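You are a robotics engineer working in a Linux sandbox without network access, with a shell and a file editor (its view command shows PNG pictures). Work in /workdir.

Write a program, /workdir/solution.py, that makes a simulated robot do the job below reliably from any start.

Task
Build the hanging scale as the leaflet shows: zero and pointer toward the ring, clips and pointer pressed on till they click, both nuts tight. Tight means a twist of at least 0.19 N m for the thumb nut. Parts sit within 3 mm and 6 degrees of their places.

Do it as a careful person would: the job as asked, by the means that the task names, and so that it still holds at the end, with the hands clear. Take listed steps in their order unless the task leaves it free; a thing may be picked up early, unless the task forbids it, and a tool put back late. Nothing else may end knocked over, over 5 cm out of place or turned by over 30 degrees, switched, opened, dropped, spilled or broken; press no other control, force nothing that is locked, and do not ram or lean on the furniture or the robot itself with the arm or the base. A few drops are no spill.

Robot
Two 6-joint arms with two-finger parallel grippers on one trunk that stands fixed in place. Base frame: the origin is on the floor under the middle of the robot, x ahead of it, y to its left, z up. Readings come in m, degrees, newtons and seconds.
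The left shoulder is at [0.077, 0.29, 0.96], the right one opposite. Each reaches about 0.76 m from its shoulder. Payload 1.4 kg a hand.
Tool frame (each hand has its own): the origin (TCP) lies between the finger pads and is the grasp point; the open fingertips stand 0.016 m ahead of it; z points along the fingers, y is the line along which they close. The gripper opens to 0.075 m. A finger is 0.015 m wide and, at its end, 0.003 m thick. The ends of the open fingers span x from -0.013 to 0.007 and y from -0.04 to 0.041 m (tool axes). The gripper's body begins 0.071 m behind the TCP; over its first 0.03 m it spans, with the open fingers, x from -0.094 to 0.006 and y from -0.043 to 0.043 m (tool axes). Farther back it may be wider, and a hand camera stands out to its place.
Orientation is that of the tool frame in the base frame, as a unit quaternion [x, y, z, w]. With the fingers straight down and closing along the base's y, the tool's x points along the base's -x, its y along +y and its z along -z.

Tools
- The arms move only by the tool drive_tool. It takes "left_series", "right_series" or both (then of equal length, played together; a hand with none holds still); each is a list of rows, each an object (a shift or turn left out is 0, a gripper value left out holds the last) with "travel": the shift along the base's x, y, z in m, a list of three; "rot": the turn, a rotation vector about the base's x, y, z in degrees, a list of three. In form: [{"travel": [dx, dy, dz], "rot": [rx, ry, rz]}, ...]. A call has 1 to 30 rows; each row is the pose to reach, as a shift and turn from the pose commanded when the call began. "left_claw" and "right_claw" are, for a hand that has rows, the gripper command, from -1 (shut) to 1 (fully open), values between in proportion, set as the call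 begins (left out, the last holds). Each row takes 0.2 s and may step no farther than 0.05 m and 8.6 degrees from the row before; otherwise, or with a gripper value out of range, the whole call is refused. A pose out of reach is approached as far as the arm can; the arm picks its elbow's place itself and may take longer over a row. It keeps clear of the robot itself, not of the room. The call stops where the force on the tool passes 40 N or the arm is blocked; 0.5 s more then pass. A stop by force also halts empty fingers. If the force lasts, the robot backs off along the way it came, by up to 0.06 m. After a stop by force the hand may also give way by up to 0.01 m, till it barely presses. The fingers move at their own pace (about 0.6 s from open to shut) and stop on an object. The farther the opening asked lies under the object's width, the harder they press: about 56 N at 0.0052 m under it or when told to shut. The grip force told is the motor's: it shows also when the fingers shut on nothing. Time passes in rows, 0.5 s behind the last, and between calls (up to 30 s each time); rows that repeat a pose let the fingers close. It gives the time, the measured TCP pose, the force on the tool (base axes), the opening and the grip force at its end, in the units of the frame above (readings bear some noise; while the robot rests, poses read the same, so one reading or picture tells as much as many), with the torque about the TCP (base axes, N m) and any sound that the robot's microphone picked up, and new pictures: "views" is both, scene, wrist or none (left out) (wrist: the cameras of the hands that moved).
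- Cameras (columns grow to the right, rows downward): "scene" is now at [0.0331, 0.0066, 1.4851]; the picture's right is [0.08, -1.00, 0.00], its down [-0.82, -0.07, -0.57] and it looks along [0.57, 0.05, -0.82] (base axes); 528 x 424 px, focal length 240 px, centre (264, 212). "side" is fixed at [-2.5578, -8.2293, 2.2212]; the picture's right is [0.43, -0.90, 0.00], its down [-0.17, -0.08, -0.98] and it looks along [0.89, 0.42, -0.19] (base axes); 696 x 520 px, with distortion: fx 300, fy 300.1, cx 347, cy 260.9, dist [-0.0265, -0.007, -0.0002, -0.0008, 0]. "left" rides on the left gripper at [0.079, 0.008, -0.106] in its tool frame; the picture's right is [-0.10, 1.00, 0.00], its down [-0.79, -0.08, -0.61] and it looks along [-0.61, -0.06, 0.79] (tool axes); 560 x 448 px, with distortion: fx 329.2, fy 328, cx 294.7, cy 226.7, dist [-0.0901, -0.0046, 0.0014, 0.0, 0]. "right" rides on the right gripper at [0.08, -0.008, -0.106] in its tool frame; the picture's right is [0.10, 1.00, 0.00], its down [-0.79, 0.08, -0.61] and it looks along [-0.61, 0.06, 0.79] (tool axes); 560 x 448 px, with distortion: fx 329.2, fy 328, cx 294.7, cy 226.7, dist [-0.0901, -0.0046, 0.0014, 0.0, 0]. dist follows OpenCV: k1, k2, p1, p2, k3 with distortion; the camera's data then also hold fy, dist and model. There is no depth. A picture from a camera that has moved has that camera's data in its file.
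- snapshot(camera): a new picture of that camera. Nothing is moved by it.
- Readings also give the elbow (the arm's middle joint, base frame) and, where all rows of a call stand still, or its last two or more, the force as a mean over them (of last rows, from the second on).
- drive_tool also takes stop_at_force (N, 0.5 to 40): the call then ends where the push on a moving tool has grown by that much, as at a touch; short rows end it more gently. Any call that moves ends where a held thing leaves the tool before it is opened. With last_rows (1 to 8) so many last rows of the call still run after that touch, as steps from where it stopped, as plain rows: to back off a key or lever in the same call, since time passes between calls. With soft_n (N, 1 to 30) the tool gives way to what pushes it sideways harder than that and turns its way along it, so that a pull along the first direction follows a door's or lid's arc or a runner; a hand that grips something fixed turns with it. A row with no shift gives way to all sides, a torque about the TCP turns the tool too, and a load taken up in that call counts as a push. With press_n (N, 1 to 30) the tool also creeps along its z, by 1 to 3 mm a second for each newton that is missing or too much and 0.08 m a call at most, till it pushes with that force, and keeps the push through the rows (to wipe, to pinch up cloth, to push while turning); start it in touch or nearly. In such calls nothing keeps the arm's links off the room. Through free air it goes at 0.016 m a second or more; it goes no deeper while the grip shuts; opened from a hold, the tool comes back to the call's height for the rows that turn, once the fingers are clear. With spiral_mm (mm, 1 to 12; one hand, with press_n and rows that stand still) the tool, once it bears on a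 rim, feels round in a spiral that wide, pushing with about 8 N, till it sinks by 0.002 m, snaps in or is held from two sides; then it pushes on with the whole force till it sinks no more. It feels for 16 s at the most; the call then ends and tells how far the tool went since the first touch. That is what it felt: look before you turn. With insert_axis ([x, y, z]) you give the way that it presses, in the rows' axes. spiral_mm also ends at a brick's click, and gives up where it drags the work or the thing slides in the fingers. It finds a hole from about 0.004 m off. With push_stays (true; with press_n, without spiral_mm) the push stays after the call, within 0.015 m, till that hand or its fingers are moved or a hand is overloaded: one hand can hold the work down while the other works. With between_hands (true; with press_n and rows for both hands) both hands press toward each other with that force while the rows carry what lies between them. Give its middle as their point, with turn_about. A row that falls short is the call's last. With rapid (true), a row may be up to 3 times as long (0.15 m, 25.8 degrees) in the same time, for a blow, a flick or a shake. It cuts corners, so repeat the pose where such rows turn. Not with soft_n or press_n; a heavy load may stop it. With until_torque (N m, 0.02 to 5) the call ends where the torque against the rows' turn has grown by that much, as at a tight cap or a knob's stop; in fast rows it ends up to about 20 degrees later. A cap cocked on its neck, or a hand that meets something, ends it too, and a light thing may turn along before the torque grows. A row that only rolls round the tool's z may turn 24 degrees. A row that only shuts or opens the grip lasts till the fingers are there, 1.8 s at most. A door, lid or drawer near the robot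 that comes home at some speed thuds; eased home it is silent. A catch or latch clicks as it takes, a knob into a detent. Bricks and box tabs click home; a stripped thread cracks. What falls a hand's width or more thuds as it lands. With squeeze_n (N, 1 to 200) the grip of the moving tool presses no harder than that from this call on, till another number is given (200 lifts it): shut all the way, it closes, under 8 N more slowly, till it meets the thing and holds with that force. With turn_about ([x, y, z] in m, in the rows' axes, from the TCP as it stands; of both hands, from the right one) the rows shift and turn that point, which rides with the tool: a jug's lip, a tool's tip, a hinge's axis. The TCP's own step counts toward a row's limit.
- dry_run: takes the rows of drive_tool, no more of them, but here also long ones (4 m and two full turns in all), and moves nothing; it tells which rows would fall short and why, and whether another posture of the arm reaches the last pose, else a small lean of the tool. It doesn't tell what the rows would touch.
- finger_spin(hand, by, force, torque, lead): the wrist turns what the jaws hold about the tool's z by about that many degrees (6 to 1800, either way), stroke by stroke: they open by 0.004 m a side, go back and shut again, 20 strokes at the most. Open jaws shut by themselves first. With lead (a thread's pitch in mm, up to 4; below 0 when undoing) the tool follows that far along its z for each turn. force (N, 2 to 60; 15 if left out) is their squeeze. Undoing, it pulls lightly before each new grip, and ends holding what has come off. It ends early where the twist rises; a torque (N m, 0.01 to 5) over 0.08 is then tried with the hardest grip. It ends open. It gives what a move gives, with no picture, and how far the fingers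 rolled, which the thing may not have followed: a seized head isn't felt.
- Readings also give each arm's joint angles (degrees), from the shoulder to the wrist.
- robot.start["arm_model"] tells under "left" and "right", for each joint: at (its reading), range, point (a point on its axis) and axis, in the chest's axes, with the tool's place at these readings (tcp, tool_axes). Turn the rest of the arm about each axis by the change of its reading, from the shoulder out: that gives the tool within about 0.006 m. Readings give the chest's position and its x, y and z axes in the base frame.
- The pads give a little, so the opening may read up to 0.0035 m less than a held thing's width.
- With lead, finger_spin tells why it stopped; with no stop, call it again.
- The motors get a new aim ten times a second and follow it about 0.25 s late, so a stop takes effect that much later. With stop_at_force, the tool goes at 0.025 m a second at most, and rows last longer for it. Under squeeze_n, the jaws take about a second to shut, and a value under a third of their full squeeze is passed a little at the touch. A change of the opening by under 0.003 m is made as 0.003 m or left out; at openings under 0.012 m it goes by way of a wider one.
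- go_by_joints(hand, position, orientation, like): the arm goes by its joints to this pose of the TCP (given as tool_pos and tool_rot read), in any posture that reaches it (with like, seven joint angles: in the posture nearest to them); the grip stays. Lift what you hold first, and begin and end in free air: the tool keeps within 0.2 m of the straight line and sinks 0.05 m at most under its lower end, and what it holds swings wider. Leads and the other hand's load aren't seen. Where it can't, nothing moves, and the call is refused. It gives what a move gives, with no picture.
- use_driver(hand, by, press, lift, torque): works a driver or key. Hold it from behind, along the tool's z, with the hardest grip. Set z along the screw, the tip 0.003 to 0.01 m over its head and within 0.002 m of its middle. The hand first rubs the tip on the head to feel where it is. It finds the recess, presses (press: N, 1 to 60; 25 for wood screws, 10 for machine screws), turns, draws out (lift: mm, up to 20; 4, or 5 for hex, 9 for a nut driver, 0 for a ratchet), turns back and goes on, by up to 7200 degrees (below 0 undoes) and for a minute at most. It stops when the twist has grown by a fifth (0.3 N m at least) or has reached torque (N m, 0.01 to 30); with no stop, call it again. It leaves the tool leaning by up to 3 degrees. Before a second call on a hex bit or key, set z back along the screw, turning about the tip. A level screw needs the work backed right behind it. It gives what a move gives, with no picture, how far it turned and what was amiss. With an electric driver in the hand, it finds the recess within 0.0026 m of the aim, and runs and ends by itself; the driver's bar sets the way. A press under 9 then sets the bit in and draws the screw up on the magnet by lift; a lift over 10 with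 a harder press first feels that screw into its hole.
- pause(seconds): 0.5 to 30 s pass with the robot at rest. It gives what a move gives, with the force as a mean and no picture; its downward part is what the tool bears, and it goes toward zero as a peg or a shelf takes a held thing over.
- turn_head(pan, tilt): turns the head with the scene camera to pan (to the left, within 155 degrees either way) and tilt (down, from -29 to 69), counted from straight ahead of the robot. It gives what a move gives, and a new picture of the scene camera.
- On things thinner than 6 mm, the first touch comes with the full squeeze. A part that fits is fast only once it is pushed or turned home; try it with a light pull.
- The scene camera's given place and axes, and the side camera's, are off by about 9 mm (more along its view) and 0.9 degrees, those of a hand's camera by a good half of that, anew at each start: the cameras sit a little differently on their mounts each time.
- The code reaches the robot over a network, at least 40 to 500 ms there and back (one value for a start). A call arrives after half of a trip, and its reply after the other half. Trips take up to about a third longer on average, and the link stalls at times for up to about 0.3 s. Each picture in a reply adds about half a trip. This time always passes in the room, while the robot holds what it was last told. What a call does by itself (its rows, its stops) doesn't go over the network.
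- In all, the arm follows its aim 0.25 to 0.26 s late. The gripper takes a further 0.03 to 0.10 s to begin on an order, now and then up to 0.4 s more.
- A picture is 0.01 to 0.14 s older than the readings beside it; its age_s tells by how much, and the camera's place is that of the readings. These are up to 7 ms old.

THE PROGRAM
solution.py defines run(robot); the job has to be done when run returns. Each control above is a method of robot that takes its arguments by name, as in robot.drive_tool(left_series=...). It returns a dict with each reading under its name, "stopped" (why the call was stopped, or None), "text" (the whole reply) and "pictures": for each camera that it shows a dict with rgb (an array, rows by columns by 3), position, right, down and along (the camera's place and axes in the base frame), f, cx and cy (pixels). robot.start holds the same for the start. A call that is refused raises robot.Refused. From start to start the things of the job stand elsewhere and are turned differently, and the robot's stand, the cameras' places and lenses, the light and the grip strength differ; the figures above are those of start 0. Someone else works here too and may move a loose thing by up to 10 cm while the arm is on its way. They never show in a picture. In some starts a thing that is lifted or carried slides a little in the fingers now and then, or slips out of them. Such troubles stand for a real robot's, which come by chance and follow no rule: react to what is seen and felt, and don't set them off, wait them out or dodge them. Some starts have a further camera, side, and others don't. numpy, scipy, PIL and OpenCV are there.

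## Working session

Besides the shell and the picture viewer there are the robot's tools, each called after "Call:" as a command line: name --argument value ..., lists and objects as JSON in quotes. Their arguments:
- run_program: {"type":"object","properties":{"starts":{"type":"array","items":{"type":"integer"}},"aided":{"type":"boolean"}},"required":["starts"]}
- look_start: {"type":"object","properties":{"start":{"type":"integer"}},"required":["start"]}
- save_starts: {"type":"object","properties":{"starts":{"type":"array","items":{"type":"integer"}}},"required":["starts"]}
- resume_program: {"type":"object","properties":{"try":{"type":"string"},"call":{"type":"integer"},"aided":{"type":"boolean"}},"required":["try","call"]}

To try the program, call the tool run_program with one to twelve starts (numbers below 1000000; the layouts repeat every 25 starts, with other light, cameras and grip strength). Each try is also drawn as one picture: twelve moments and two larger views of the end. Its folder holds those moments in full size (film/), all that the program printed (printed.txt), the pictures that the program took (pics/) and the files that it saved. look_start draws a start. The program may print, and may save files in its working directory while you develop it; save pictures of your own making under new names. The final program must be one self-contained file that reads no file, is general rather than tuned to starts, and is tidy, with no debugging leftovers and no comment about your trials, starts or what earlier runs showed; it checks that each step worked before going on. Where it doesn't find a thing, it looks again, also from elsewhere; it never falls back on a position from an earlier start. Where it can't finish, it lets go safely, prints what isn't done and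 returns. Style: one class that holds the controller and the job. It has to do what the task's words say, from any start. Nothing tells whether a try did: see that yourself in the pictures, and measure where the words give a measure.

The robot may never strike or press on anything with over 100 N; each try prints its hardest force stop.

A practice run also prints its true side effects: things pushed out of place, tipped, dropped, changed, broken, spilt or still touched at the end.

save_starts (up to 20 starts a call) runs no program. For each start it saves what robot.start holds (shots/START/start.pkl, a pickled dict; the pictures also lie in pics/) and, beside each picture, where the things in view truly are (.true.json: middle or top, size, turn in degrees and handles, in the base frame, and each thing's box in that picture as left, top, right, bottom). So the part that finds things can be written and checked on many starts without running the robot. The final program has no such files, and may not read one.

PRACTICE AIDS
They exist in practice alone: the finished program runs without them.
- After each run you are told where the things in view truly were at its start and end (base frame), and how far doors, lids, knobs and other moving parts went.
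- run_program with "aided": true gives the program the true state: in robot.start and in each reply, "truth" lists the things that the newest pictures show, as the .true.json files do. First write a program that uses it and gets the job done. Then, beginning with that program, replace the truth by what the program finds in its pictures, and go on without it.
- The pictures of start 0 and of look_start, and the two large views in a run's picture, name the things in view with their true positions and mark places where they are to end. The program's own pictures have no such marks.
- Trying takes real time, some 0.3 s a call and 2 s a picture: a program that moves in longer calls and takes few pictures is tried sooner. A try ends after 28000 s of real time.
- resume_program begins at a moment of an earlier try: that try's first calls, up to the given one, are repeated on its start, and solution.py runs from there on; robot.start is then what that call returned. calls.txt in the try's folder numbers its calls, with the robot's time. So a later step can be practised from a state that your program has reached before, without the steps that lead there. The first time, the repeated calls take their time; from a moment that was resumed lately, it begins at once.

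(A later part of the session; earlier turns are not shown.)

Call:
run_program --starts '[137,138,139,140,141,143,145,146,148,149,150,151]' --aided true

```text
start 137: the program ran to its end; ended at 2192 s after 1143 calls; force stops 1, the hardest at 42 N; side effects: none; picture: runs/063_start137/film.png
truly, at the start (base frame, m): ring hanger middle [0.419, -0.279, 0.748], turned -89.0 degrees; hook bar middle [0.71, -0.206, 0.748], turned 38.0 degrees; coil spring middle [0.446, -0.08, 0.746], turned 123.0 degrees; coil spring middle [0.431, 0.083, 0.746], turned -123.0 degrees; brass pinion middle [0.47, 0.245, 0.778], turned -90.0 degrees; bearing bridge middle [0.462, 0.364, 0.76], turned -95.0 degrees; scale dial middle [0.71, -0.402, 0.745], turned 1.0 degrees; glazed cover middle [0.725, 0.401, 0.755], turned -157.0 degrees; scale pointer middle [0.427, -0.148, 0.746], turned -95.0 degrees; push clip middle [0.431, 0.459, 0.754], turned -130.0 degrees; thumb nut middle [0.403, -0.007, 0.753], turned -163.0 degrees; thumb nut middle [0.372, 0.296, 0.753], turned -82.0 degrees; scale case middle [0.575, 0.05, 0.791], turned -90.0 degrees
truly, at the end (base frame, m): ring hanger middle [0.508, -0.204, 0.752], turned -48.0 degrees; hook bar middle [0.394, -0.308, 0.752], turned -47.0 degrees; scale dial middle [0.439, -0.267, 0.787], turned -47.0 degrees; glazed cover middle [0.44, -0.268, 0.801], turned 133.0 degrees; scale pointer middle [0.456, -0.252, 0.803], turned -48.0 degrees; thumb nut middle [0.368, -0.188, 0.812], turned -149.0 degrees; thumb nut middle [0.511, -0.345, 0.812], turned -75.0 degrees; scale case middle [0.439, -0.267, 0.773], turned -48.0 degrees
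328 views, clock 2191 calls 1143 cpu 138 MB 227

start 138: the program ran to its end; ended at 2219 s after 1361 calls; force stops 0; side effects: none; picture: runs/063_start138/film.png
truly, at the start (base frame, m): ring hanger middle [0.505, -0.126, 0.748], turned 156.0 degrees; hook bar middle [0.718, -0.108, 0.748], turned -76.0 degrees; coil spring middle [0.489, 0.001, 0.746], turned -88.0 degrees; coil spring middle [0.484, -0.28, 0.746], turned -3.0 degrees; brass pinion middle [0.52, 0.295, 0.778], turned -90.0 degrees; bearing bridge middle [0.481, 0.386, 0.751], turned -86.0 degrees; scale dial middle [0.624, -0.337, 0.745], turned -94.0 degrees; glazed cover middle [0.77, 0.445, 0.755], turned 43.0 degrees; scale pointer middle [0.502, -0.458, 0.746], turned 89.0 degrees; push clip middle [0.424, 0.294, 0.746], turned -63.0 degrees; thumb nut middle [0.464, 0.485, 0.761], turned -7.0 degrees; thumb nut middle [0.501, 0.173, 0.753], turned -36.0 degrees
truly, at the end (base frame, m): ring hanger middle [0.538, -0.075, 0.752], turned -112.0 degrees; hook bar middle [0.395, -0.019, 0.752], turned -112.0 degrees; scale dial middle [0.451, -0.042, 0.787], turned -112.0 degrees; glazed cover middle [0.451, -0.041, 0.801], turned -111.0 degrees; scale pointer middle [0.472, -0.048, 0.803], turned -110.0 degrees; thumb nut middle [0.491, 0.058, 0.812], turned 36.0 degrees; thumb nut middle [0.413, -0.139, 0.812], turned 112.0 degrees
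376 views, clock 2219 calls 1361 cpu 155 MB 226

start 139: the program ran to its end; ended at 2635 s after 1404 calls; force stops 0; side effects: none; picture: runs/063_start139/film.png
truly, at the start (base frame, m): ring hanger middle [0.579, -0.335, 0.748], turned 15.0 degrees; hook bar middle [0.711, -0.197, 0.748], turned -81.0 degrees; coil spring middle [0.492, -0.328, 0.746], turned -170.0 degrees; coil spring middle [0.501, -0.163, 0.746], turned 3.0 degrees; brass pinion middle [0.57, 0.195, 0.778], turned -90.0 degrees; bearing bridge middle [0.551, 0.291, 0.759], turned -82.0 degrees; scale dial middle [0.738, -0.424, 0.745], turned -89.0 degrees; glazed cover middle [0.779, 0.417, 0.755], turned 77.0 degrees; scale pointer middle [0.526, -0.524, 0.746], turned 119.0 degrees; push clip middle [0.469, 0.32, 0.746], turned 14.0 degrees; thumb nut middle [0.507, 0.51, 0.753], turned 31.0 degrees; push clip middle [0.53, 0.113, 0.746], turned 62.0 degrees; thumb nut middle [0.522, 0.045, 0.753], turned -66.0 degrees
truly, at the end (base frame, m): hook bar middle [0.445, -0.229, 0.752], turned -64.0 degrees; scale dial middle [0.5, -0.202, 0.787], turned -64.0 degrees; glazed cover middle [0.5, -0.203, 0.801], turned -64.0 degrees; scale pointer middle [0.519, -0.193, 0.803], turned -65.0 degrees; thumb nut middle [0.546, -0.297, 0.812], turned -151.0 degrees; thumb nut middle [0.453, -0.107, 0.812], turned -30.0 degrees; scale case middle [0.5, -0.202, 0.773], turned -64.0 degrees
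378 views, clock 2635 calls 1404 cpu 176 MB 211

start 140: the program ran to its end; ended at 2102 s after 1135 calls; force stops 0; side effects: none; picture: runs/063_start140/film.png
truly, at the start (base frame, m): ring hanger middle [0.543, -0.445, 0.748], turned -9.0 degrees; hook bar middle [0.679, -0.244, 0.748], turned -95.0 degrees; coil spring middle [0.434, -0.106, 0.746], turned -10.0 degrees; coil spring middle [0.431, -0.351, 0.746], turned -10.0 degrees; brass pinion middle [0.52, 0.145, 0.778], turned -90.0 degrees; bearing bridge middle [0.478, 0.277, 0.751], turned -87.0 degrees; scale dial middle [0.755, -0.427, 0.745], turned -27.0 degrees; glazed cover middle [0.724, 0.323, 0.755], turned 89.0 degrees; scale pointer middle [0.458, -0.561, 0.746], turned 125.0 degrees; push clip middle [0.511, -0.029, 0.746], turned 67.0 degrees; thumb nut middle [0.49, -0.13, 0.753], turned 31.0 degrees; push clip middle [0.482, 0.033, 0.746], turned -94.0 degrees; thumb nut middle [0.474, 0.076, 0.753], turned 167.0 degrees
truly, at the end (base frame, m): ring hanger middle [0.54, -0.222, 0.752], turned -55.0 degrees; hook bar middle [0.415, -0.311, 0.752], turned -54.0 degrees; brass pinion middle [0.464, -0.276, 0.774], turned -174.0 degrees; scale dial middle [0.464, -0.275, 0.787], turned -54.0 degrees; glazed cover middle [0.464, -0.277, 0.801], turned 126.0 degrees; scale pointer middle [0.482, -0.263, 0.803], turned -54.0 degrees; thumb nut middle [0.403, -0.189, 0.812], turned -48.0 degrees; thumb nut middle [0.526, -0.362, 0.812], turned 67.0 degrees; scale case middle [0.464, -0.276, 0.773], turned -55.0 degrees
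320 views, clock 2102 calls 1135 cpu 144 MB 196

start 141: the program ran to its end; ended at 2302 s after 1304 calls; force stops 0; side effects: none; picture: runs/063_start141/film.png
truly, at the start (base frame, m): ring hanger middle [0.491, -0.382, 0.748], turned -21.0 degrees; hook bar middle [0.672, -0.265, 0.748], turned 120.0 degrees; coil spring middle [0.416, 0.034, 0.746], turned -84.0 degrees; coil spring middle [0.442, -0.15, 0.746], turned -112.0 degrees; brass pinion middle [0.47, 0.145, 0.778], turned -90.0 degrees; bearing bridge middle [0.471, 0.293, 0.76], turned -91.0 degrees; scale dial middle [0.74, -0.453, 0.745], turned -13.0 degrees; glazed cover middle [0.737, 0.299, 0.755], turned 22.0 degrees; scale pointer middle [0.454, -0.578, 0.746], turned -166.0 degrees; push clip middle [0.509, 0.477, 0.746], turned -91.0 degrees; thumb nut middle [0.655, 0.116, 0.753], turned 128.0 degrees; push clip middle [0.434, 0.259, 0.754], turned 30.0 degrees; thumb nut middle [0.533, 0.127, 0.753], turned 105.0 degrees; scale case middle [0.575, -0.05, 0.791], turned -90.0 degrees
truly, at the end (base frame, m): ring hanger middle [0.379, 0.115, 0.752], turned 19.0 degrees; hook bar middle [0.424, -0.032, 0.752], turned 16.0 degrees; scale dial middle [0.408, 0.027, 0.787], turned 17.0 degrees; glazed cover middle [0.408, 0.026, 0.801], turned 17.0 degrees; scale pointer middle [0.401, 0.048, 0.803], turned 17.0 degrees; thumb nut middle [0.509, 0.057, 0.812], turned 40.0 degrees; thumb nut middle [0.306, -0.004, 0.812], turned -25.0 degrees
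343 views, clock 2302 calls 1304 cpu 132 MB 204

start 143: the program ran to its end; ended at 2402 s after 1349 calls; force stops 0; side effects: none; picture: runs/063_start143/film.png
truly, at the start (base frame, m): ring hanger middle [0.41, -0.365, 0.748], turned -136.0 degrees; hook bar middle [0.62, -0.022, 0.748], turned 88.0 degrees; coil spring middle [0.372, 0.281, 0.746], turned 12.0 degrees; coil spring middle [0.391, -0.164, 0.746], turned -139.0 degrees; brass pinion middle [0.42, 0.395, 0.778], turned -90.0 degrees; bearing bridge middle [0.42, 0.542, 0.76], turned -90.0 degrees; scale dial middle [0.622, -0.237, 0.745], turned -94.0 degrees; glazed cover middle [0.692, 0.594, 0.755], turned 166.0 degrees; scale pointer middle [0.361, -0.015, 0.746], turned 10.0 degrees; thumb nut middle [0.382, 0.518, 0.761], turned -79.0 degrees; push clip middle [0.326, 0.549, 0.748], turned -101.0 degrees; thumb nut middle [0.518, 0.371, 0.753], turned -82.0 degrees; scale case middle [0.525, 0.2, 0.791], turned -90.0 degrees
truly, at the end (base frame, m): ring hanger middle [0.435, -0.033, 0.752], turned -123.0 degrees; hook bar middle [0.307, 0.051, 0.752], turned -124.0 degrees; scale dial middle [0.357, 0.018, 0.787], turned -125.0 degrees; glazed cover middle [0.358, 0.018, 0.801], turned -124.0 degrees; scale pointer middle [0.375, 0.006, 0.803], turned -124.0 degrees; thumb nut middle [0.416, 0.106, 0.812], turned -166.0 degrees; thumb nut middle [0.298, -0.07, 0.812], turned -103.0 degrees
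379 views, clock 2402 calls 1349 cpu 183 MB 292

start 145: the program ran to its end; ended at 2400 s after 1263 calls; force stops 0; side effects: none; picture: runs/063_start145/film.png
truly, at the start (base frame, m): ring hanger middle [0.408, -0.269, 0.748], turned 127.0 degrees; hook bar middle [0.64, -0.201, 0.748], turned -86.0 degrees; coil spring middle [0.431, -0.094, 0.746], turned -133.0 degrees; coil spring middle [0.444, 0.075, 0.746], turned 175.0 degrees; brass pinion middle [0.47, 0.195, 0.778], turned -90.0 degrees; bearing bridge middle [0.469, 0.31, 0.759], turned -89.0 degrees; scale dial middle [0.637, -0.379, 0.745], turned 61.0 degrees; glazed cover middle [0.703, 0.384, 0.755], turned 38.0 degrees; scale pointer middle [0.403, -0.454, 0.746], turned 144.0 degrees; push clip middle [0.402, 0.316, 0.754], turned -15.0 degrees; thumb nut middle [0.372, 0.137, 0.753], turned -39.0 degrees; push clip middle [0.521, 0.299, 0.746], turned 76.0 degrees; thumb nut middle [0.366, 0.046, 0.753], turned 141.0 degrees; scale case middle [0.575, 0.0, 0.791], turned -90.0 degrees
truly, at the end (base frame, m): ring hanger middle [0.5, -0.167, 0.752], turned -53.0 degrees; hook bar middle [0.382, -0.264, 0.752], turned -51.0 degrees; brass pinion middle [0.428, -0.226, 0.774], turned -170.0 degrees; scale dial middle [0.428, -0.225, 0.787], turned -50.0 degrees; glazed cover middle [0.429, -0.225, 0.801], turned -50.0 degrees; scale pointer middle [0.445, -0.211, 0.803], turned -50.0 degrees; thumb nut middle [0.496, -0.307, 0.812], turned -154.0 degrees; thumb nut middle [0.361, -0.144, 0.812], turned -108.0 degrees; scale case middle [0.428, -0.225, 0.773], turned -50.0 degrees
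355 views, clock 2400 calls 1263 cpu 141 MB 230

start 146: the program ran to its end; ended at 1940 s after 1144 calls; force stops 0; side effects: none; picture: runs/063_start146/film.png
truly, at the start (base frame, m): ring hanger middle [0.467, -0.281, 0.748], turned -87.0 degrees; hook bar middle [0.549, -0.174, 0.748], turned -86.0 degrees; coil spring middle [0.459, 0.047, 0.746], turned -34.0 degrees; coil spring middle [0.419, -0.06, 0.746], turned -118.0 degrees; brass pinion middle [0.47, 0.245, 0.778], turned -90.0 degrees; bearing bridge middle [0.443, 0.344, 0.756], turned -91.0 degrees; scale dial middle [0.634, -0.358, 0.745], turned 178.0 degrees; glazed cover middle [0.725, 0.409, 0.755], turned 52.0 degrees; scale pointer middle [0.404, -0.408, 0.746], turned 137.0 degrees; push clip middle [0.404, 0.355, 0.754], turned 37.0 degrees; thumb nut middle [0.36, 0.254, 0.751], turned -173.0 degrees; push clip middle [0.459, 0.177, 0.746], turned -27.0 degrees; thumb nut middle [0.398, 0.15, 0.753], turned 61.0 degrees; scale case middle [0.575, 0.05, 0.791], turned -90.0 degrees
truly, at the end (base frame, m): ring hanger middle [0.486, -0.089, 0.752], turned -121.0 degrees; hook bar middle [0.355, -0.011, 0.752], turned -120.0 degrees; scale dial middle [0.406, -0.041, 0.787], turned -121.0 degrees; glazed cover middle [0.406, -0.042, 0.801], turned -121.0 degrees; scale pointer middle [0.425, -0.053, 0.803], turned -121.0 degrees; thumb nut middle [0.461, 0.049, 0.812], turned 16.0 degrees; thumb nut middle [0.351, -0.132, 0.812], turned 114.0 degrees
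315 views, clock 1940 calls 1144 cpu 119 MB 215

start 148: the program ran to its end; ended at 983 s after 639 calls; force stops 0; side effects: none; picture: runs/063_start148/film.png
truly, at the start (base frame, m): ring hanger middle [0.443, -0.205, 0.748], turned -164.0 degrees; hook bar middle [0.616, -0.113, 0.748], turned 84.0 degrees; coil spring middle [0.438, -0.001, 0.746], turned -16.0 degrees; coil spring middle [0.426, 0.194, 0.746], turned 140.0 degrees; brass pinion middle [0.47, 0.345, 0.778], turned -90.0 degrees; bearing bridge middle [0.449, 0.46, 0.759], turned -79.0 degrees; scale dial middle [0.754, -0.301, 0.745], turned 46.0 degrees; glazed cover middle [0.785, 0.478, 0.755], turned 150.0 degrees; scale pointer middle [0.492, -0.354, 0.746], turned -101.0 degrees; push clip middle [0.516, 0.356, 0.746], turned -53.0 degrees; thumb nut middle [0.592, 0.408, 0.753], turned -148.0 degrees; push clip middle [0.371, 0.382, 0.746], turned 78.0 degrees; thumb nut middle [0.578, 0.323, 0.753], turned -60.0 degrees
truly, at the end (base frame, m): ring hanger middle [0.486, -0.036, 0.752], turned -121.0 degrees; hook bar middle [0.353, 0.041, 0.752], turned -120.0 degrees; coil spring middle [0.39, -0.02, 0.753], turned 60.0 degrees; coil spring middle [0.426, 0.039, 0.753], turned 60.0 degrees; brass pinion middle [0.406, 0.011, 0.774], turned -135.0 degrees; bearing bridge middle [0.406, 0.011, 0.765], turned 60.0 degrees; scale dial middle [0.406, 0.011, 0.787], turned -121.0 degrees; glazed cover middle [0.75, 0.425, 0.755], turned 148.0 degrees; scale pointer middle [0.425, 0.0, 0.803], turned -121.0 degrees; thumb nut middle [0.592, 0.408, 0.753], turned -148.0 degrees; thumb nut middle [0.578, 0.323, 0.753], turned -60.0 degrees
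206 views, clock 983 calls 639 cpu 107 MB 247

start 149: the program ran to its end; ended at 1933 s after 1277 calls; force stops 0; side effects: none; picture: runs/063_start149/film.png
truly, at the start (base frame, m): ring hanger middle [0.439, -0.273, 0.748], turned -155.0 degrees; hook bar middle [0.652, -0.137, 0.748], turned 101.0 degrees; coil spring middle [0.408, -0.091, 0.746], turned 147.0 degrees; coil spring middle [0.417, 0.14, 0.746], turned 90.0 degrees; brass pinion middle [0.47, 0.245, 0.778], turned -90.0 degrees; bearing bridge middle [0.421, 0.393, 0.751], turned -91.0 degrees; scale dial middle [0.696, -0.302, 0.745], turned -178.0 degrees; glazed cover middle [0.68, 0.4, 0.755], turned 27.0 degrees; scale pointer middle [0.547, -0.363, 0.746], turned 170.0 degrees; push clip middle [0.507, 0.552, 0.746], turned -141.0 degrees; thumb nut middle [0.363, 0.317, 0.753], turned 22.0 degrees; push clip middle [0.465, 0.53, 0.746], turned 168.0 degrees; thumb nut middle [0.438, 0.192, 0.753], turned 131.0 degrees; scale case middle [0.575, 0.05, 0.791], turned -90.0 degrees
truly, at the end (base frame, m): ring hanger middle [0.5, -0.155, 0.752], turned -117.0 degrees; hook bar middle [0.362, -0.088, 0.752], turned -117.0 degrees; brass pinion middle [0.417, -0.114, 0.774], turned -162.0 degrees; scale dial middle [0.416, -0.114, 0.787], turned -116.0 degrees; glazed cover middle [0.417, -0.113, 0.801], turned -116.0 degrees; scale pointer middle [0.437, -0.124, 0.803], turned -116.0 degrees; thumb nut middle [0.371, -0.21, 0.812], turned -112.0 degrees; thumb nut middle [0.463, -0.019, 0.812], turned 142.0 degrees; scale case middle [0.417, -0.114, 0.773], turned -116.0 degrees
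344 views, clock 1933 calls 1277 cpu 154 MB 224

start 150: the program ran to its end; ended at 1809 s after 1048 calls; force stops 0; side effects: none; picture: runs/063_start150/film.png
truly, at the start (base frame, m): ring hanger middle [0.416, -0.203, 0.748], turned 169.0 degrees; hook bar middle [0.584, -0.107, 0.748], turned -85.0 degrees; coil spring middle [0.441, 0.047, 0.746], turned -1.0 degrees; coil spring middle [0.728, 0.085, 0.746], turned 120.0 degrees; brass pinion middle [0.47, 0.295, 0.778], turned -90.0 degrees; bearing bridge middle [0.456, 0.444, 0.76], turned -92.0 degrees; scale dial middle [0.685, -0.309, 0.745], turned 174.0 degrees; glazed cover middle [0.717, 0.446, 0.755], turned 55.0 degrees; scale pointer middle [0.468, -0.356, 0.746], turned -115.0 degrees; push clip middle [0.359, 0.331, 0.746], turned -82.0 degrees; thumb nut middle [0.372, 0.186, 0.753], turned 129.0 degrees; thumb nut middle [0.392, 0.029, 0.753], turned 124.0 degrees
truly, at the end (base frame, m): hook bar middle [0.355, 0.061, 0.752], turned -135.0 degrees; scale dial middle [0.398, 0.019, 0.787], turned -135.0 degrees; glazed cover middle [0.398, 0.019, 0.801], turned -135.0 degrees; scale pointer middle [0.413, 0.003, 0.803], turned -135.0 degrees; thumb nut middle [0.322, -0.057, 0.812], turned 135.0 degrees; thumb nut middle [0.473, 0.092, 0.812], turned 158.0 degrees
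294 views, clock 1809 calls 1048 cpu 143 MB 240

start 151: the program ran to its end; ended at 1981 s after 1229 calls; force stops 0; side effects: none; picture: runs/063_start151/film.png
truly, at the start (base frame, m): ring hanger middle [0.38, -0.341, 0.748], turned 132.0 degrees; hook bar middle [0.61, -0.223, 0.748], turned 91.0 degrees; coil spring middle [0.504, -0.358, 0.746], turned 180.0 degrees; coil spring middle [0.409, -0.163, 0.746], turned -175.0 degrees; brass pinion middle [0.47, 0.145, 0.778], turned -90.0 degrees; bearing bridge middle [0.47, 0.292, 0.76], turned -90.0 degrees; scale dial middle [0.635, -0.494, 0.745], turned -101.0 degrees; glazed cover middle [0.686, 0.278, 0.755], turned 88.0 degrees; scale pointer middle [0.703, -0.332, 0.746], turned -81.0 degrees; push clip middle [0.473, 0.478, 0.746], turned 177.0 degrees; thumb nut middle [0.429, 0.287, 0.761], turned -95.0 degrees; push clip middle [0.447, 0.033, 0.746], turned 124.0 degrees; thumb nut middle [0.371, 0.15, 0.753], turned 180.0 degrees; scale case middle [0.575, -0.05, 0.791], turned -90.0 degrees
truly, at the end (base frame, m): ring hanger middle [0.44, -0.071, 0.752], turned -156.0 degrees; hook bar middle [0.379, 0.07, 0.752], turned -156.0 degrees; scale dial middle [0.403, 0.014, 0.787], turned -157.0 degrees; glazed cover middle [0.403, 0.013, 0.801], turned 23.0 degrees; scale pointer middle [0.412, -0.006, 0.803], turned -157.0 degrees; thumb nut middle [0.501, 0.056, 0.812], turned -169.0 degrees; thumb nut middle [0.306, -0.028, 0.812], turned -65.0 degrees
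339 views, clock 1981 calls 1229 cpu 148 MB 222
```

```bash
cd /workdir && cat why.py && python why.py 063 | cut -c1-420
```

```text
import sys,glob,re
for d in sorted(glob.glob(f'/workdir/runs/{sys.argv[1]}*')):
    L=open(d+'/log.txt').read().split('\n'); print('==',d[-12:]); step=n=''
    for l in L:
        m=re.search(r'\[call (\d+)\]',l)
        if m: n=m[1]
        if l.startswith('> fit_part') or l.startswith('> move_case') or l.startswith('> tighten'): step=l.split('[')[0][2:].replace('fit_part ','')
        if l.startswith(('Trying','Stopped','While','The scale')) or 'STOP' in l and 'torque grew' not in l: print('  ',step,n,l.strip()[:110])
        if l.startswith('FINAL'):
            print('  ',' '.join(re.sub(r'\s+',' ',p) for p in l.split('|') if any(k in p for k in('dial','pointer','nut')) and 'n/a' not in p)[:170])
== 063_start137
   spring 1  261 STOP 262 drive_tool stopped in row 5 (right hand): the held thing left the tool; the commanded pose is now the
   spring 1  261 Trying again: the arm met something on its way, or lost its load.
   spring 1  379 STOP 386 drive_tool stopped in row 13 (left hand): the force on the tool passed its limit at 42 N (the reading
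   tighten 1  1006 The scale is built.
    dial [ 0. 0. -0.5 1. 0. ]   pointer [ 0.2 1.7 -1. 0. 0. ]   nut [-0.2 0.1 -5.8 -0. 0. ]   nut [ 0.1 1.3 -5.8 -0. 0. ]
== 063_start138
   tighten 0  857 Trying again: the nut is not in its place.
   nut 1  1154 STOP 1165 drive_tool stopped in row 1 (right hand): the held thing left the tool; the commanded pose is now th
   nut 1  1154 Trying again: the hand met something, or lost its load.
   tighten 1  1235 The scale is built.
    dial [ 1.3 -0.6 -0.5 0. 0. ]   pointer [-0.3 0.2 -1. 2. 0. ]   nut [-0.4 -0.9 -5.8 0. 0. ]   nut [-0.5 0.6 -5.8 -0. 0. ]
== 063_start139
   tighten 1  1274 The scale is built.
    dial [ 0. 0. -0.5 0. 0. ]   pointer [-0.1 0. -1. -1. 0. ]   nut [ 0. -0.6 -5.8 0. 0. ]   nut [-0.4 -0.3 -5.8 -0. 0. ]
== 063_start140
   hook bar 0  216 STOP 227 drive_tool stopped in row 1 (right hand): the held thing left the tool; the commanded pose is now the
   hook bar 0  216 Trying again: the hand met something, or lost its load.
   tighten 1  1008 The scale is built.
    dial [-0.8 0.6 -0.5 1. 0. ]   pointer [ 0. 1.2 -1. 1. 0. ]   nut [-0.3 -0.1 -5.8 0. 0. ]   nut [ 0. 1.5 -5.8 0. 0. ]
== 063_start141
   tighten 1  932 The scale is built.
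    dial [ 1. -0.3 -0.5 0. 0. ]   pointer [ 0.4 0.8 -1. 0. 0. ]   nut [ 0.3 -0.1 -5.8 -0. 0. ]   nut [ 0.3 -1.1 -5.8 0. 0. ]
== 063_start143
   dial 0  518 Trying again: the case has moved.
   dial 0  738 STOP 739 drive_tool stopped in row 30 (right hand): the held thing left the tool; the commanded pose is now th
   dial 0  738 Trying again: the arm met something on its way, or lost its load.
   tighten 1  1222 The scale is built.
    dial [ 0. 0. -0.5 -1. 0. ]   pointer [-0.1 0.6 -1. 0. 0. ]   nut [ 0.1 -0.3 -5.8 -0. 0. ]   nut [-0.1 0.3 -5.8 0. 0. ]
== 063_start145
   tighten 1  1138 The scale is built.
    dial [ 0. 0. -0.5 0. 0. ]   pointer [ 0.2 1. -1. 0. 0. ]   nut [ 0.9 0.7 -5.8 -0. 0. ]   nut [ 0.5 -0.6 -5.8 -0. 0. ]
== 063_start146
   cover 0  574 Trying again: the cover is held the wrong way.
   tighten 1  1007 The scale is built.
    dial [-0.9 -0.5 -0.5 0. 0. ]   pointer [-0.4 1. -1. 0. 0. ]   nut [-0.3 0.3 -5.8 0. 0. ]   nut [-0.5 -0.8 -5.8 -0. 0. ]
== 063_start148
   dial 0  490 STOP 529 drive_tool stopped in row 5 (left hand): it sank and bears again, or is held from two sides; the comm
   cover 0  633 Stopped, as the cover could not be picked up. Not fitted: cover, nut, nut
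    dial [ 0. 0. -0.5 -1. 0. ]   pointer [-0.3 1. -1. -1. 0. ]   nut [-250.2 -7. -64.8 0. 90. ]   nut [-462.2 -7. -64.8 0. 90. ]
== 063_start149
   move_case  68 STOP 78 drive_tool stopped in row 2 (right hand): the held thing left the tool; the commanded pose is now the 
   move_case  68 Trying again: the hand met something, or lost its load.
   spring 1  306 Trying again: the case has moved.
   cover 0  648 STOP 649 drive_tool stopped in row 6 (left hand): the held thing left the tool; the commanded pose is now the 
   cover 0  648 Trying again: the arm met something on its way, or lost its load.
   tighten 1  1150 The scale is built.
    dial [ 0.4 -0.9 -0.5 0. 0. ]   pointer [ 0.2 1.4 -1. 0. 0. ]   nut [ 0.4 -0.3 -5.8 -0. 0. ]   nut [ 0.4 0.7 -5.8 0. 0. ]
== 063_start150
   tighten 1  920 The scale is built.
    dial [-0.7 -0.7 -0.5 0. 0. ]   pointer [ 0. 0.2 -1. 0. 0. ]   nut [ 0.6 0.7 -5.8 -0. 0. ]   nut [ 0.8 -0.7 -5.8 -0. 0. ]
== 063_start151
   tighten 1  1103 The scale is built.
    dial [ 0. 0. -0.5 0. 0. ]   pointer [-0.5 0.9 -1. 0. 0. ]   nut [-0.6 -0.4 -5.8 -0. 0. ]   nut [-0.3 0.8 -5.8 0. 0. ]
```

```bash
cd /workdir && cat nl.py && python nl.py 063_start148 590 640 150 | tail -70
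```

```text
# nl.py RUN from to : nut log in brief
import sys,re
L=open(f'/workdir/runs/{sys.argv[1]}/log.txt').read().split('\n'); a,b=map(int,sys.argv[2:4]); n=0
for l in L:
    m=re.search(r'(?:\[call |#|call |STOP )(\d+)',l)
    if m: n=int(m[1])
    if a<=n<=b and not l.startswith('  see') and not l.startswith('> route'):
        l=re.sub(r'\s+',' ',l); l=re.sub(r"drive_tool \{'(\w+)': ([\d.]+)\}",r'\1 \2',l); l=re.sub(r'(offset #\d+ \[ ?\S+ \S+ \S+) \S+ \S+ \S+ ?\]',r'\1]',l); print(l[:int(sys.argv[4]) if sys.argv[4:] else 120])
<route 3.4 left 18 tilt 30 from [748.8 432.4 740.5] h29.1 t0.5 to None cpu 0.0
> take cover [call 607]
< take False
<route 10.7 left 21 tilt 50 from [749.2 432.2 740.3] h-31.4 t0.5 to [ 462.2 -251.7 739.5] h-30.0 t0.0 cpu 0.4
> take cover [call 609]
< take False
<route 3.4 left 40 tilt 30 from [749.2 430.4 740.5] h-151.5 t0.5 to None cpu 0.0
> take cover [call 611]
< take False
<route 12.6 left 43 tilt 50 from [749. 432.9 740.4] h148.8 t0.5 to [ 462.2 -251.7 739.5] h150.0 t0.0 cpu 0.4
<route 12.6 left 43 tilt 50 from [749. 432.9 740.4] h148.8 t0.5 to [ 462.2 -251.7 739.5] h150.0 t0.0 cpu 0.4
> take cover [call 613]
< take False
<route 5.3 left 40 tilt 30 from [749. 431.1 740.5] h-153.2 t0.6 to None cpu 0.0
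> take cover [call 615]
< take False
<route 12.6 left 21 tilt 50 from [749.4 431. 740.4] h-31.4 t0.5 to [ 462.2 -251.7 739.5] h-30.0 t0.0 cpu 0.4
<route 12.6 left 21 tilt 50 from [749.4 431. 740.4] h-31.4 t0.5 to [ 462.2 -251.7 739.5] h-30.0 t0.0 cpu 0.4
> take cover [call 617]
< take False
<route 5.3 left 18 tilt 30 from [749.4 429.6 740.4] h26.8 t0.5 to None cpu 0.0
> take cover [call 619]
< take False
<route 14.7 left 21 tilt 50 from [749.3 431.9 740.3] h-31.4 t0.5 to [ 462.2 -251.7 739.5] h-30.0 t0.0 cpu 0.4
<route 14.7 left 21 tilt 50 from [749.3 431.9 740.3] h-31.4 t0.5 to [ 462.2 -251.7 739.5] h-30.0 t0.0 cpu 0.3
> take cover [call 621]
< take False
<route 7.2 left 18 tilt 30 from [749.5 429. 740.4] h25.7 t0.5 to None cpu 0.0
> take cover [call 623]
< take False
<route 13.4 left 43 tilt 50 from [749.6 433.1 740.3] h156.2 t0.5 to [ 462.2 -251.7 739.5] h150.0 t0.0 cpu 0.4
<route 13.4 left 43 tilt 50 from [749.6 433.1 740.3] h156.2 t0.5 to [ 462.2 -251.7 739.5] h150.0 t0.0 cpu 0.4
> take cover [call 625]
< take False
<route 9.7 left 40 tilt 30 from [749.4 429.9 740.5] h-143.8 t0.5 to None cpu 0.0
> take cover [call 627]
< take False
<route 16.7 left 43 tilt 50 from [751.7 431.8 741.4] h148.8 t0.5 to [ 462.2 -251.7 739.5] h150.0 t0.0 cpu 0.4
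<route 16.7 left 43 tilt 50 from [751.7 431.8 741.4] h148.8 t0.5 to [ 462.2 -251.7 739.5] h150.0 t0.0 cpu 0.4
> take cover [call 629]
< take False
<route 9.5 left 40 tilt 30 from [749.6 429. 740.4] h-150.0 t0.5 to None cpu 0.0
> take cover [call 631]
< take False
<route 16.6 left 21 tilt 50 from [749.7 432.2 740.5] h-31.2 t0.6 to [ 462.2 -251.7 739.5] h-30.0 t0.0 cpu 0.4
<route 16.6 left 21 tilt 50 from [749.7 432.2 740.5] h-31.2 t0.6 to [ 462.2 -251.7 739.5] h-30.0 t0.0 cpu 0.4
> take cover [call 633]
< take False
Traceback (most recent call last):
 File "solution.py", line 2377, in _persist
 try: ScaleBuilder.persist(s,step,*a)
 ~~~~~~~~~~~~~~~~~~~~^^^^^^^^^^^
 File "solution.py", line 2245, in persist
 return step(*arguments)
 File "solution.py", line 2217, in do_step
 self.fit_part(kind, index)
 ~~~~~~~~~~~~~^^^^^^^^^^^^^
 File "solution.py", line 2347, in f
 r=getattr(ScaleBuilder,name)(s,*a,**k)
 File "solution.py", line 2196, in fit_part
 self.fetch(thing, final.min(0))
 ~~~~~~~~~~^^^^^^^^^^^^^^^^^^^^^
 File "solution.py", line 1886, in fetch
 raise RuntimeError(f"the {thing['kind']} could not be picked up")
RuntimeError: the cover could not be picked up

Stopped, as the cover could not be picked up. Not fitted: cover, nut, nut
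> empty_hands [call 635]
FINAL hook bar [ 0.5 -1.4 -0.5 0. 0. ] | hanger [-0. 0.3 0. -1. 0. ] | spring [-0.2 1.3 0.5 0. 0. ] | spring [ 0.8 -0.4 0.5 0. 0. ] | pinion [ 0. 0. 0
```

```bash
cd /workdir && python nl.py 063_start137 340 400 170 | tail -50
```

```text
add spring [452.5 110.9 746.5] h43.4 t26.6 #350
> seek_case [call 350]
> draw_back [call 353]
> fit_part spring 1 [call 353]
<route inf left 0 tilt 42 from [454.8 112.7 742.6] h43.4 t26.6 to None cpu 0.0
<route inf left 0 tilt 42 from [454.8 112.7 742.6] h43.4 t26.6 to None cpu 0.0
<route inf left 0 tilt 42 from [454.8 112.7 742.6] h43.4 t26.6 to None cpu 0.0
> draw_near spring [call 353]
> seek spring [call 356]
add spring [450.4 111.7 745. ] h46.2 t4.1 #358
<route 5.5 left 34 tilt 18 from [450.1 112. 742.8] h46.2 t4.1 to [390.3 -59.7 740.4] h30.0 t0.0 cpu 0.4
> take spring [call 358]
> draw_near spring [call 360]
> seek spring [call 362]
add spring [450.5 112.1 745.9] h46.3 t3.2 #364
< take False
<route 5.5 left 34 tilt 19 from [450.2 112.3 742.2] h46.3 t3.2 to [390.3 -59.7 740.4] h30.0 t0.0 cpu 0.3
> take spring [call 364]
> draw_near spring [call 366]
 bear 373 [ 0. 4. -7.] moved [ -4.2 -21.6 2.4 -6.2 1.8 2.1] F [ 1.6 -5.6 29.4] 
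> seek spring [call 375]
add spring [456.5 131.8 747.1] h38.4 t1.0 #377
< take False
<route 5.5 left 34 tilt 22 from [456.6 132. 740.6] h38.4 t1.0 to [390.3 -59.7 740.4] h30.0 t0.0 cpu 0.3
> take spring [call 377]
> draw_near spring [call 379]
 STOP 386 drive_tool stopped in row 13 (left hand): the force on the tool passed its limit at 42 N (the readings are from after the stop); the commanded pose is now the m
 note 386 stopped in row 13 (left hand): the force on the tool passed its limit at 42 N (the readings are from after the stop); the commanded pose is now the measured one
 bear 386 [-1.7 3.6 -7. ] moved [ 0.7 -18.2 1.7 -1.4 1.3 1.1] F [-0.7 0.3 4.1] 
> seek spring [call 388]
add spring [429.3 125.7 747.4] h15.1 t0.3 #390
< take False
<route 5.5 left 34 tilt 23 from [429.3 125.6 740.9] h15.1 t0.3 to [390.3 -59.7 740.4] h30.0 t0.0 cpu 0.4
> take spring [call 390]
 lower left -2.5 Fz 5.1
 grip w 11.8
```

```bash
cd /workdir && awk '/fit_part cover/{f=1} f' runs/063_start148/log.txt | sed 's/  */ /g' | cut -c1-140 | head -70; grep -n "HEADINGS\|def find_\|def .*heading" src/p2.py
```

```text
> fit_part cover 0 [call 592]
> route cover [call 592]
<route inf left 0 tilt 8 from [786.8 486.4 740.3] h150.4 t0.5 to None cpu 0.0
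> route cover [call 592]
<route inf left 0 tilt 8 from [786.8 486.4 740.3] h150.4 t0.5 to None cpu 0.0
> route cover [call 592]
<route inf left 0 tilt 8 from [786.8 486.4 740.3] h150.4 t0.5 to None cpu 0.0
> draw_near cover [call 592]
 see #595 l cover 0.76 500 [-1.7 -2.8 0.6 -0.1 -0.5 -0.3]
 bear 601 [-2. -3.5 -7. ] moved [ 1.8 -1. 0.8 0.1 -0.5 -0.7] F [-1. 0.2 -1.2] heard: snap
> seek cover [call 603]
add cover [750.6 429.8 754.4] h148.1 t0.5 #605
> route cover [call 605]
<route 10.7 left 43 tilt 50 from [750.7 429.9 740.2] h148.1 t0.5 to [ 462.2 -251.7 739.5] h150.0 t0.0 cpu 0.4
> take cover [call 605]
 see #607 l cover 0.72 649 [-1.9 2.5 -0.2 -0.2 -0.4 61. ]
< take False
> route cover [call 607]
<route 3.4 left 18 tilt 30 from [748.8 432.4 740.5] h29.1 t0.5 to None cpu 0.0
> take cover [call 607]
 see #609 l cover 0.77 530 [ 0.4 -0.1 -0.7 -0. 0.9 -60.5]
< take False
> route cover [call 609]
<route 10.7 left 21 tilt 50 from [749.2 432.2 740.3] h-31.4 t0.5 to [ 462.2 -251.7 739.5] h-30.0 t0.0 cpu 0.4
> take cover [call 609]
 see #611 l cover 0.71 621 [-0. -1.9 -0.9 0. -0.9 59.9]
< take False
> route cover [call 611]
<route 3.4 left 40 tilt 30 from [749.2 430.4 740.5] h-151.5 t0.5 to None cpu 0.0
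> take cover [call 611]
 see #613 l cover 0.76 512 [ -0.2 2.5 -0.8 -0. 0.9 -59.7]
< take False
> route cover [call 613]
<route 12.6 left 43 tilt 50 from [749. 432.9 740.4] h148.8 t0.5 to [ 462.2 -251.7 739.5] h150.0 t0.0 cpu 0.4
> route cover [call 613]
<route 12.6 left 43 tilt 50 from [749. 432.9 740.4] h148.8 t0.5 to [ 462.2 -251.7 739.5] h150.0 t0.0 cpu 0.4
> take cover [call 613]
 see #615 l cover 0.71 625 [ 0. -1.8 -0.7 0. -0.9 58.1]
< take False
> route cover [call 615]
<route 5.3 left 40 tilt 30 from [749. 431.1 740.5] h-153.2 t0.6 to None cpu 0.0
> take cover [call 615]
 see #617 l cover 0.74 515 [ 0.4 -0. -0.7 -0. 1. -58.2]
< take False
> route cover [call 617]
<route 12.6 left 21 tilt 50 from [749.4 431. 740.4] h-31.4 t0.5 to [ 462.2 -251.7 739.5] h-30.0 t0.0 cpu 0.4
> route cover [call 617]
<route 12.6 left 21 tilt 50 from [749.4 431. 740.4] h-31.4 t0.5 to [ 462.2 -251.7 739.5] h-30.0 t0.0 cpu 0.4
> take cover [call 617]
 see #619 l cover 0.71 629 [-0.1 -1.4 -0.7 -0. -0.9 58.2]
< take False
> route cover [call 619]
<route 5.3 left 18 tilt 30 from [749.4 429.6 740.4] h26.8 t0.5 to None cpu 0.0
> take cover [call 619]
 see #621 l cover 0.74 502 [ -0. 2.3 -0.1 0.1 0.8 -58.2]
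< take False
> route cover [call 621]
<route 14.7 left 21 tilt 50 from [749.3 431.9 740.3] h-31.4 t0.5 to [ 462.2 -251.7 739.5] h-30.0 t0.0 cpu 0.4
> route cover [call 621]
<route 14.7 left 21 tilt 50 from [749.3 431.9 740.3] h-31.4 t0.5 to [ 462.2 -251.7 739.5] h-30.0 t0.0 cpu 0.3
> take cover [call 621]
 see #623 l cover 0.7 621 [ 0.2 -2.9 -0.3 -0.1 -0.8 57.1]
< take False
> route cover [call 623]
<route 7.2 left 18 tilt 30 from [749.5 429. 740.4] h25.7 t0.5 to None cpu 0.0
> take cover [call 623]
 see #625 l cover 0.67 454 [ 0.1 4.1 -0.6 0.1 0.8 -49.4]
< take False
> route cover [call 625]
<route 13.4 left 43 tilt 50 from [749.6 433.1 740.3] h156.2 t0.5 to [ 462.2 -251.7 739.5] h150.0 t0.0 cpu 0.4
204:def find_zero(view, T):
214:def find_ears(view, T):
224:def find_mouth(view, T):
233:HEADINGS = {'dial': find_zero, 'cover': find_ears, 'clip': find_mouth}
```

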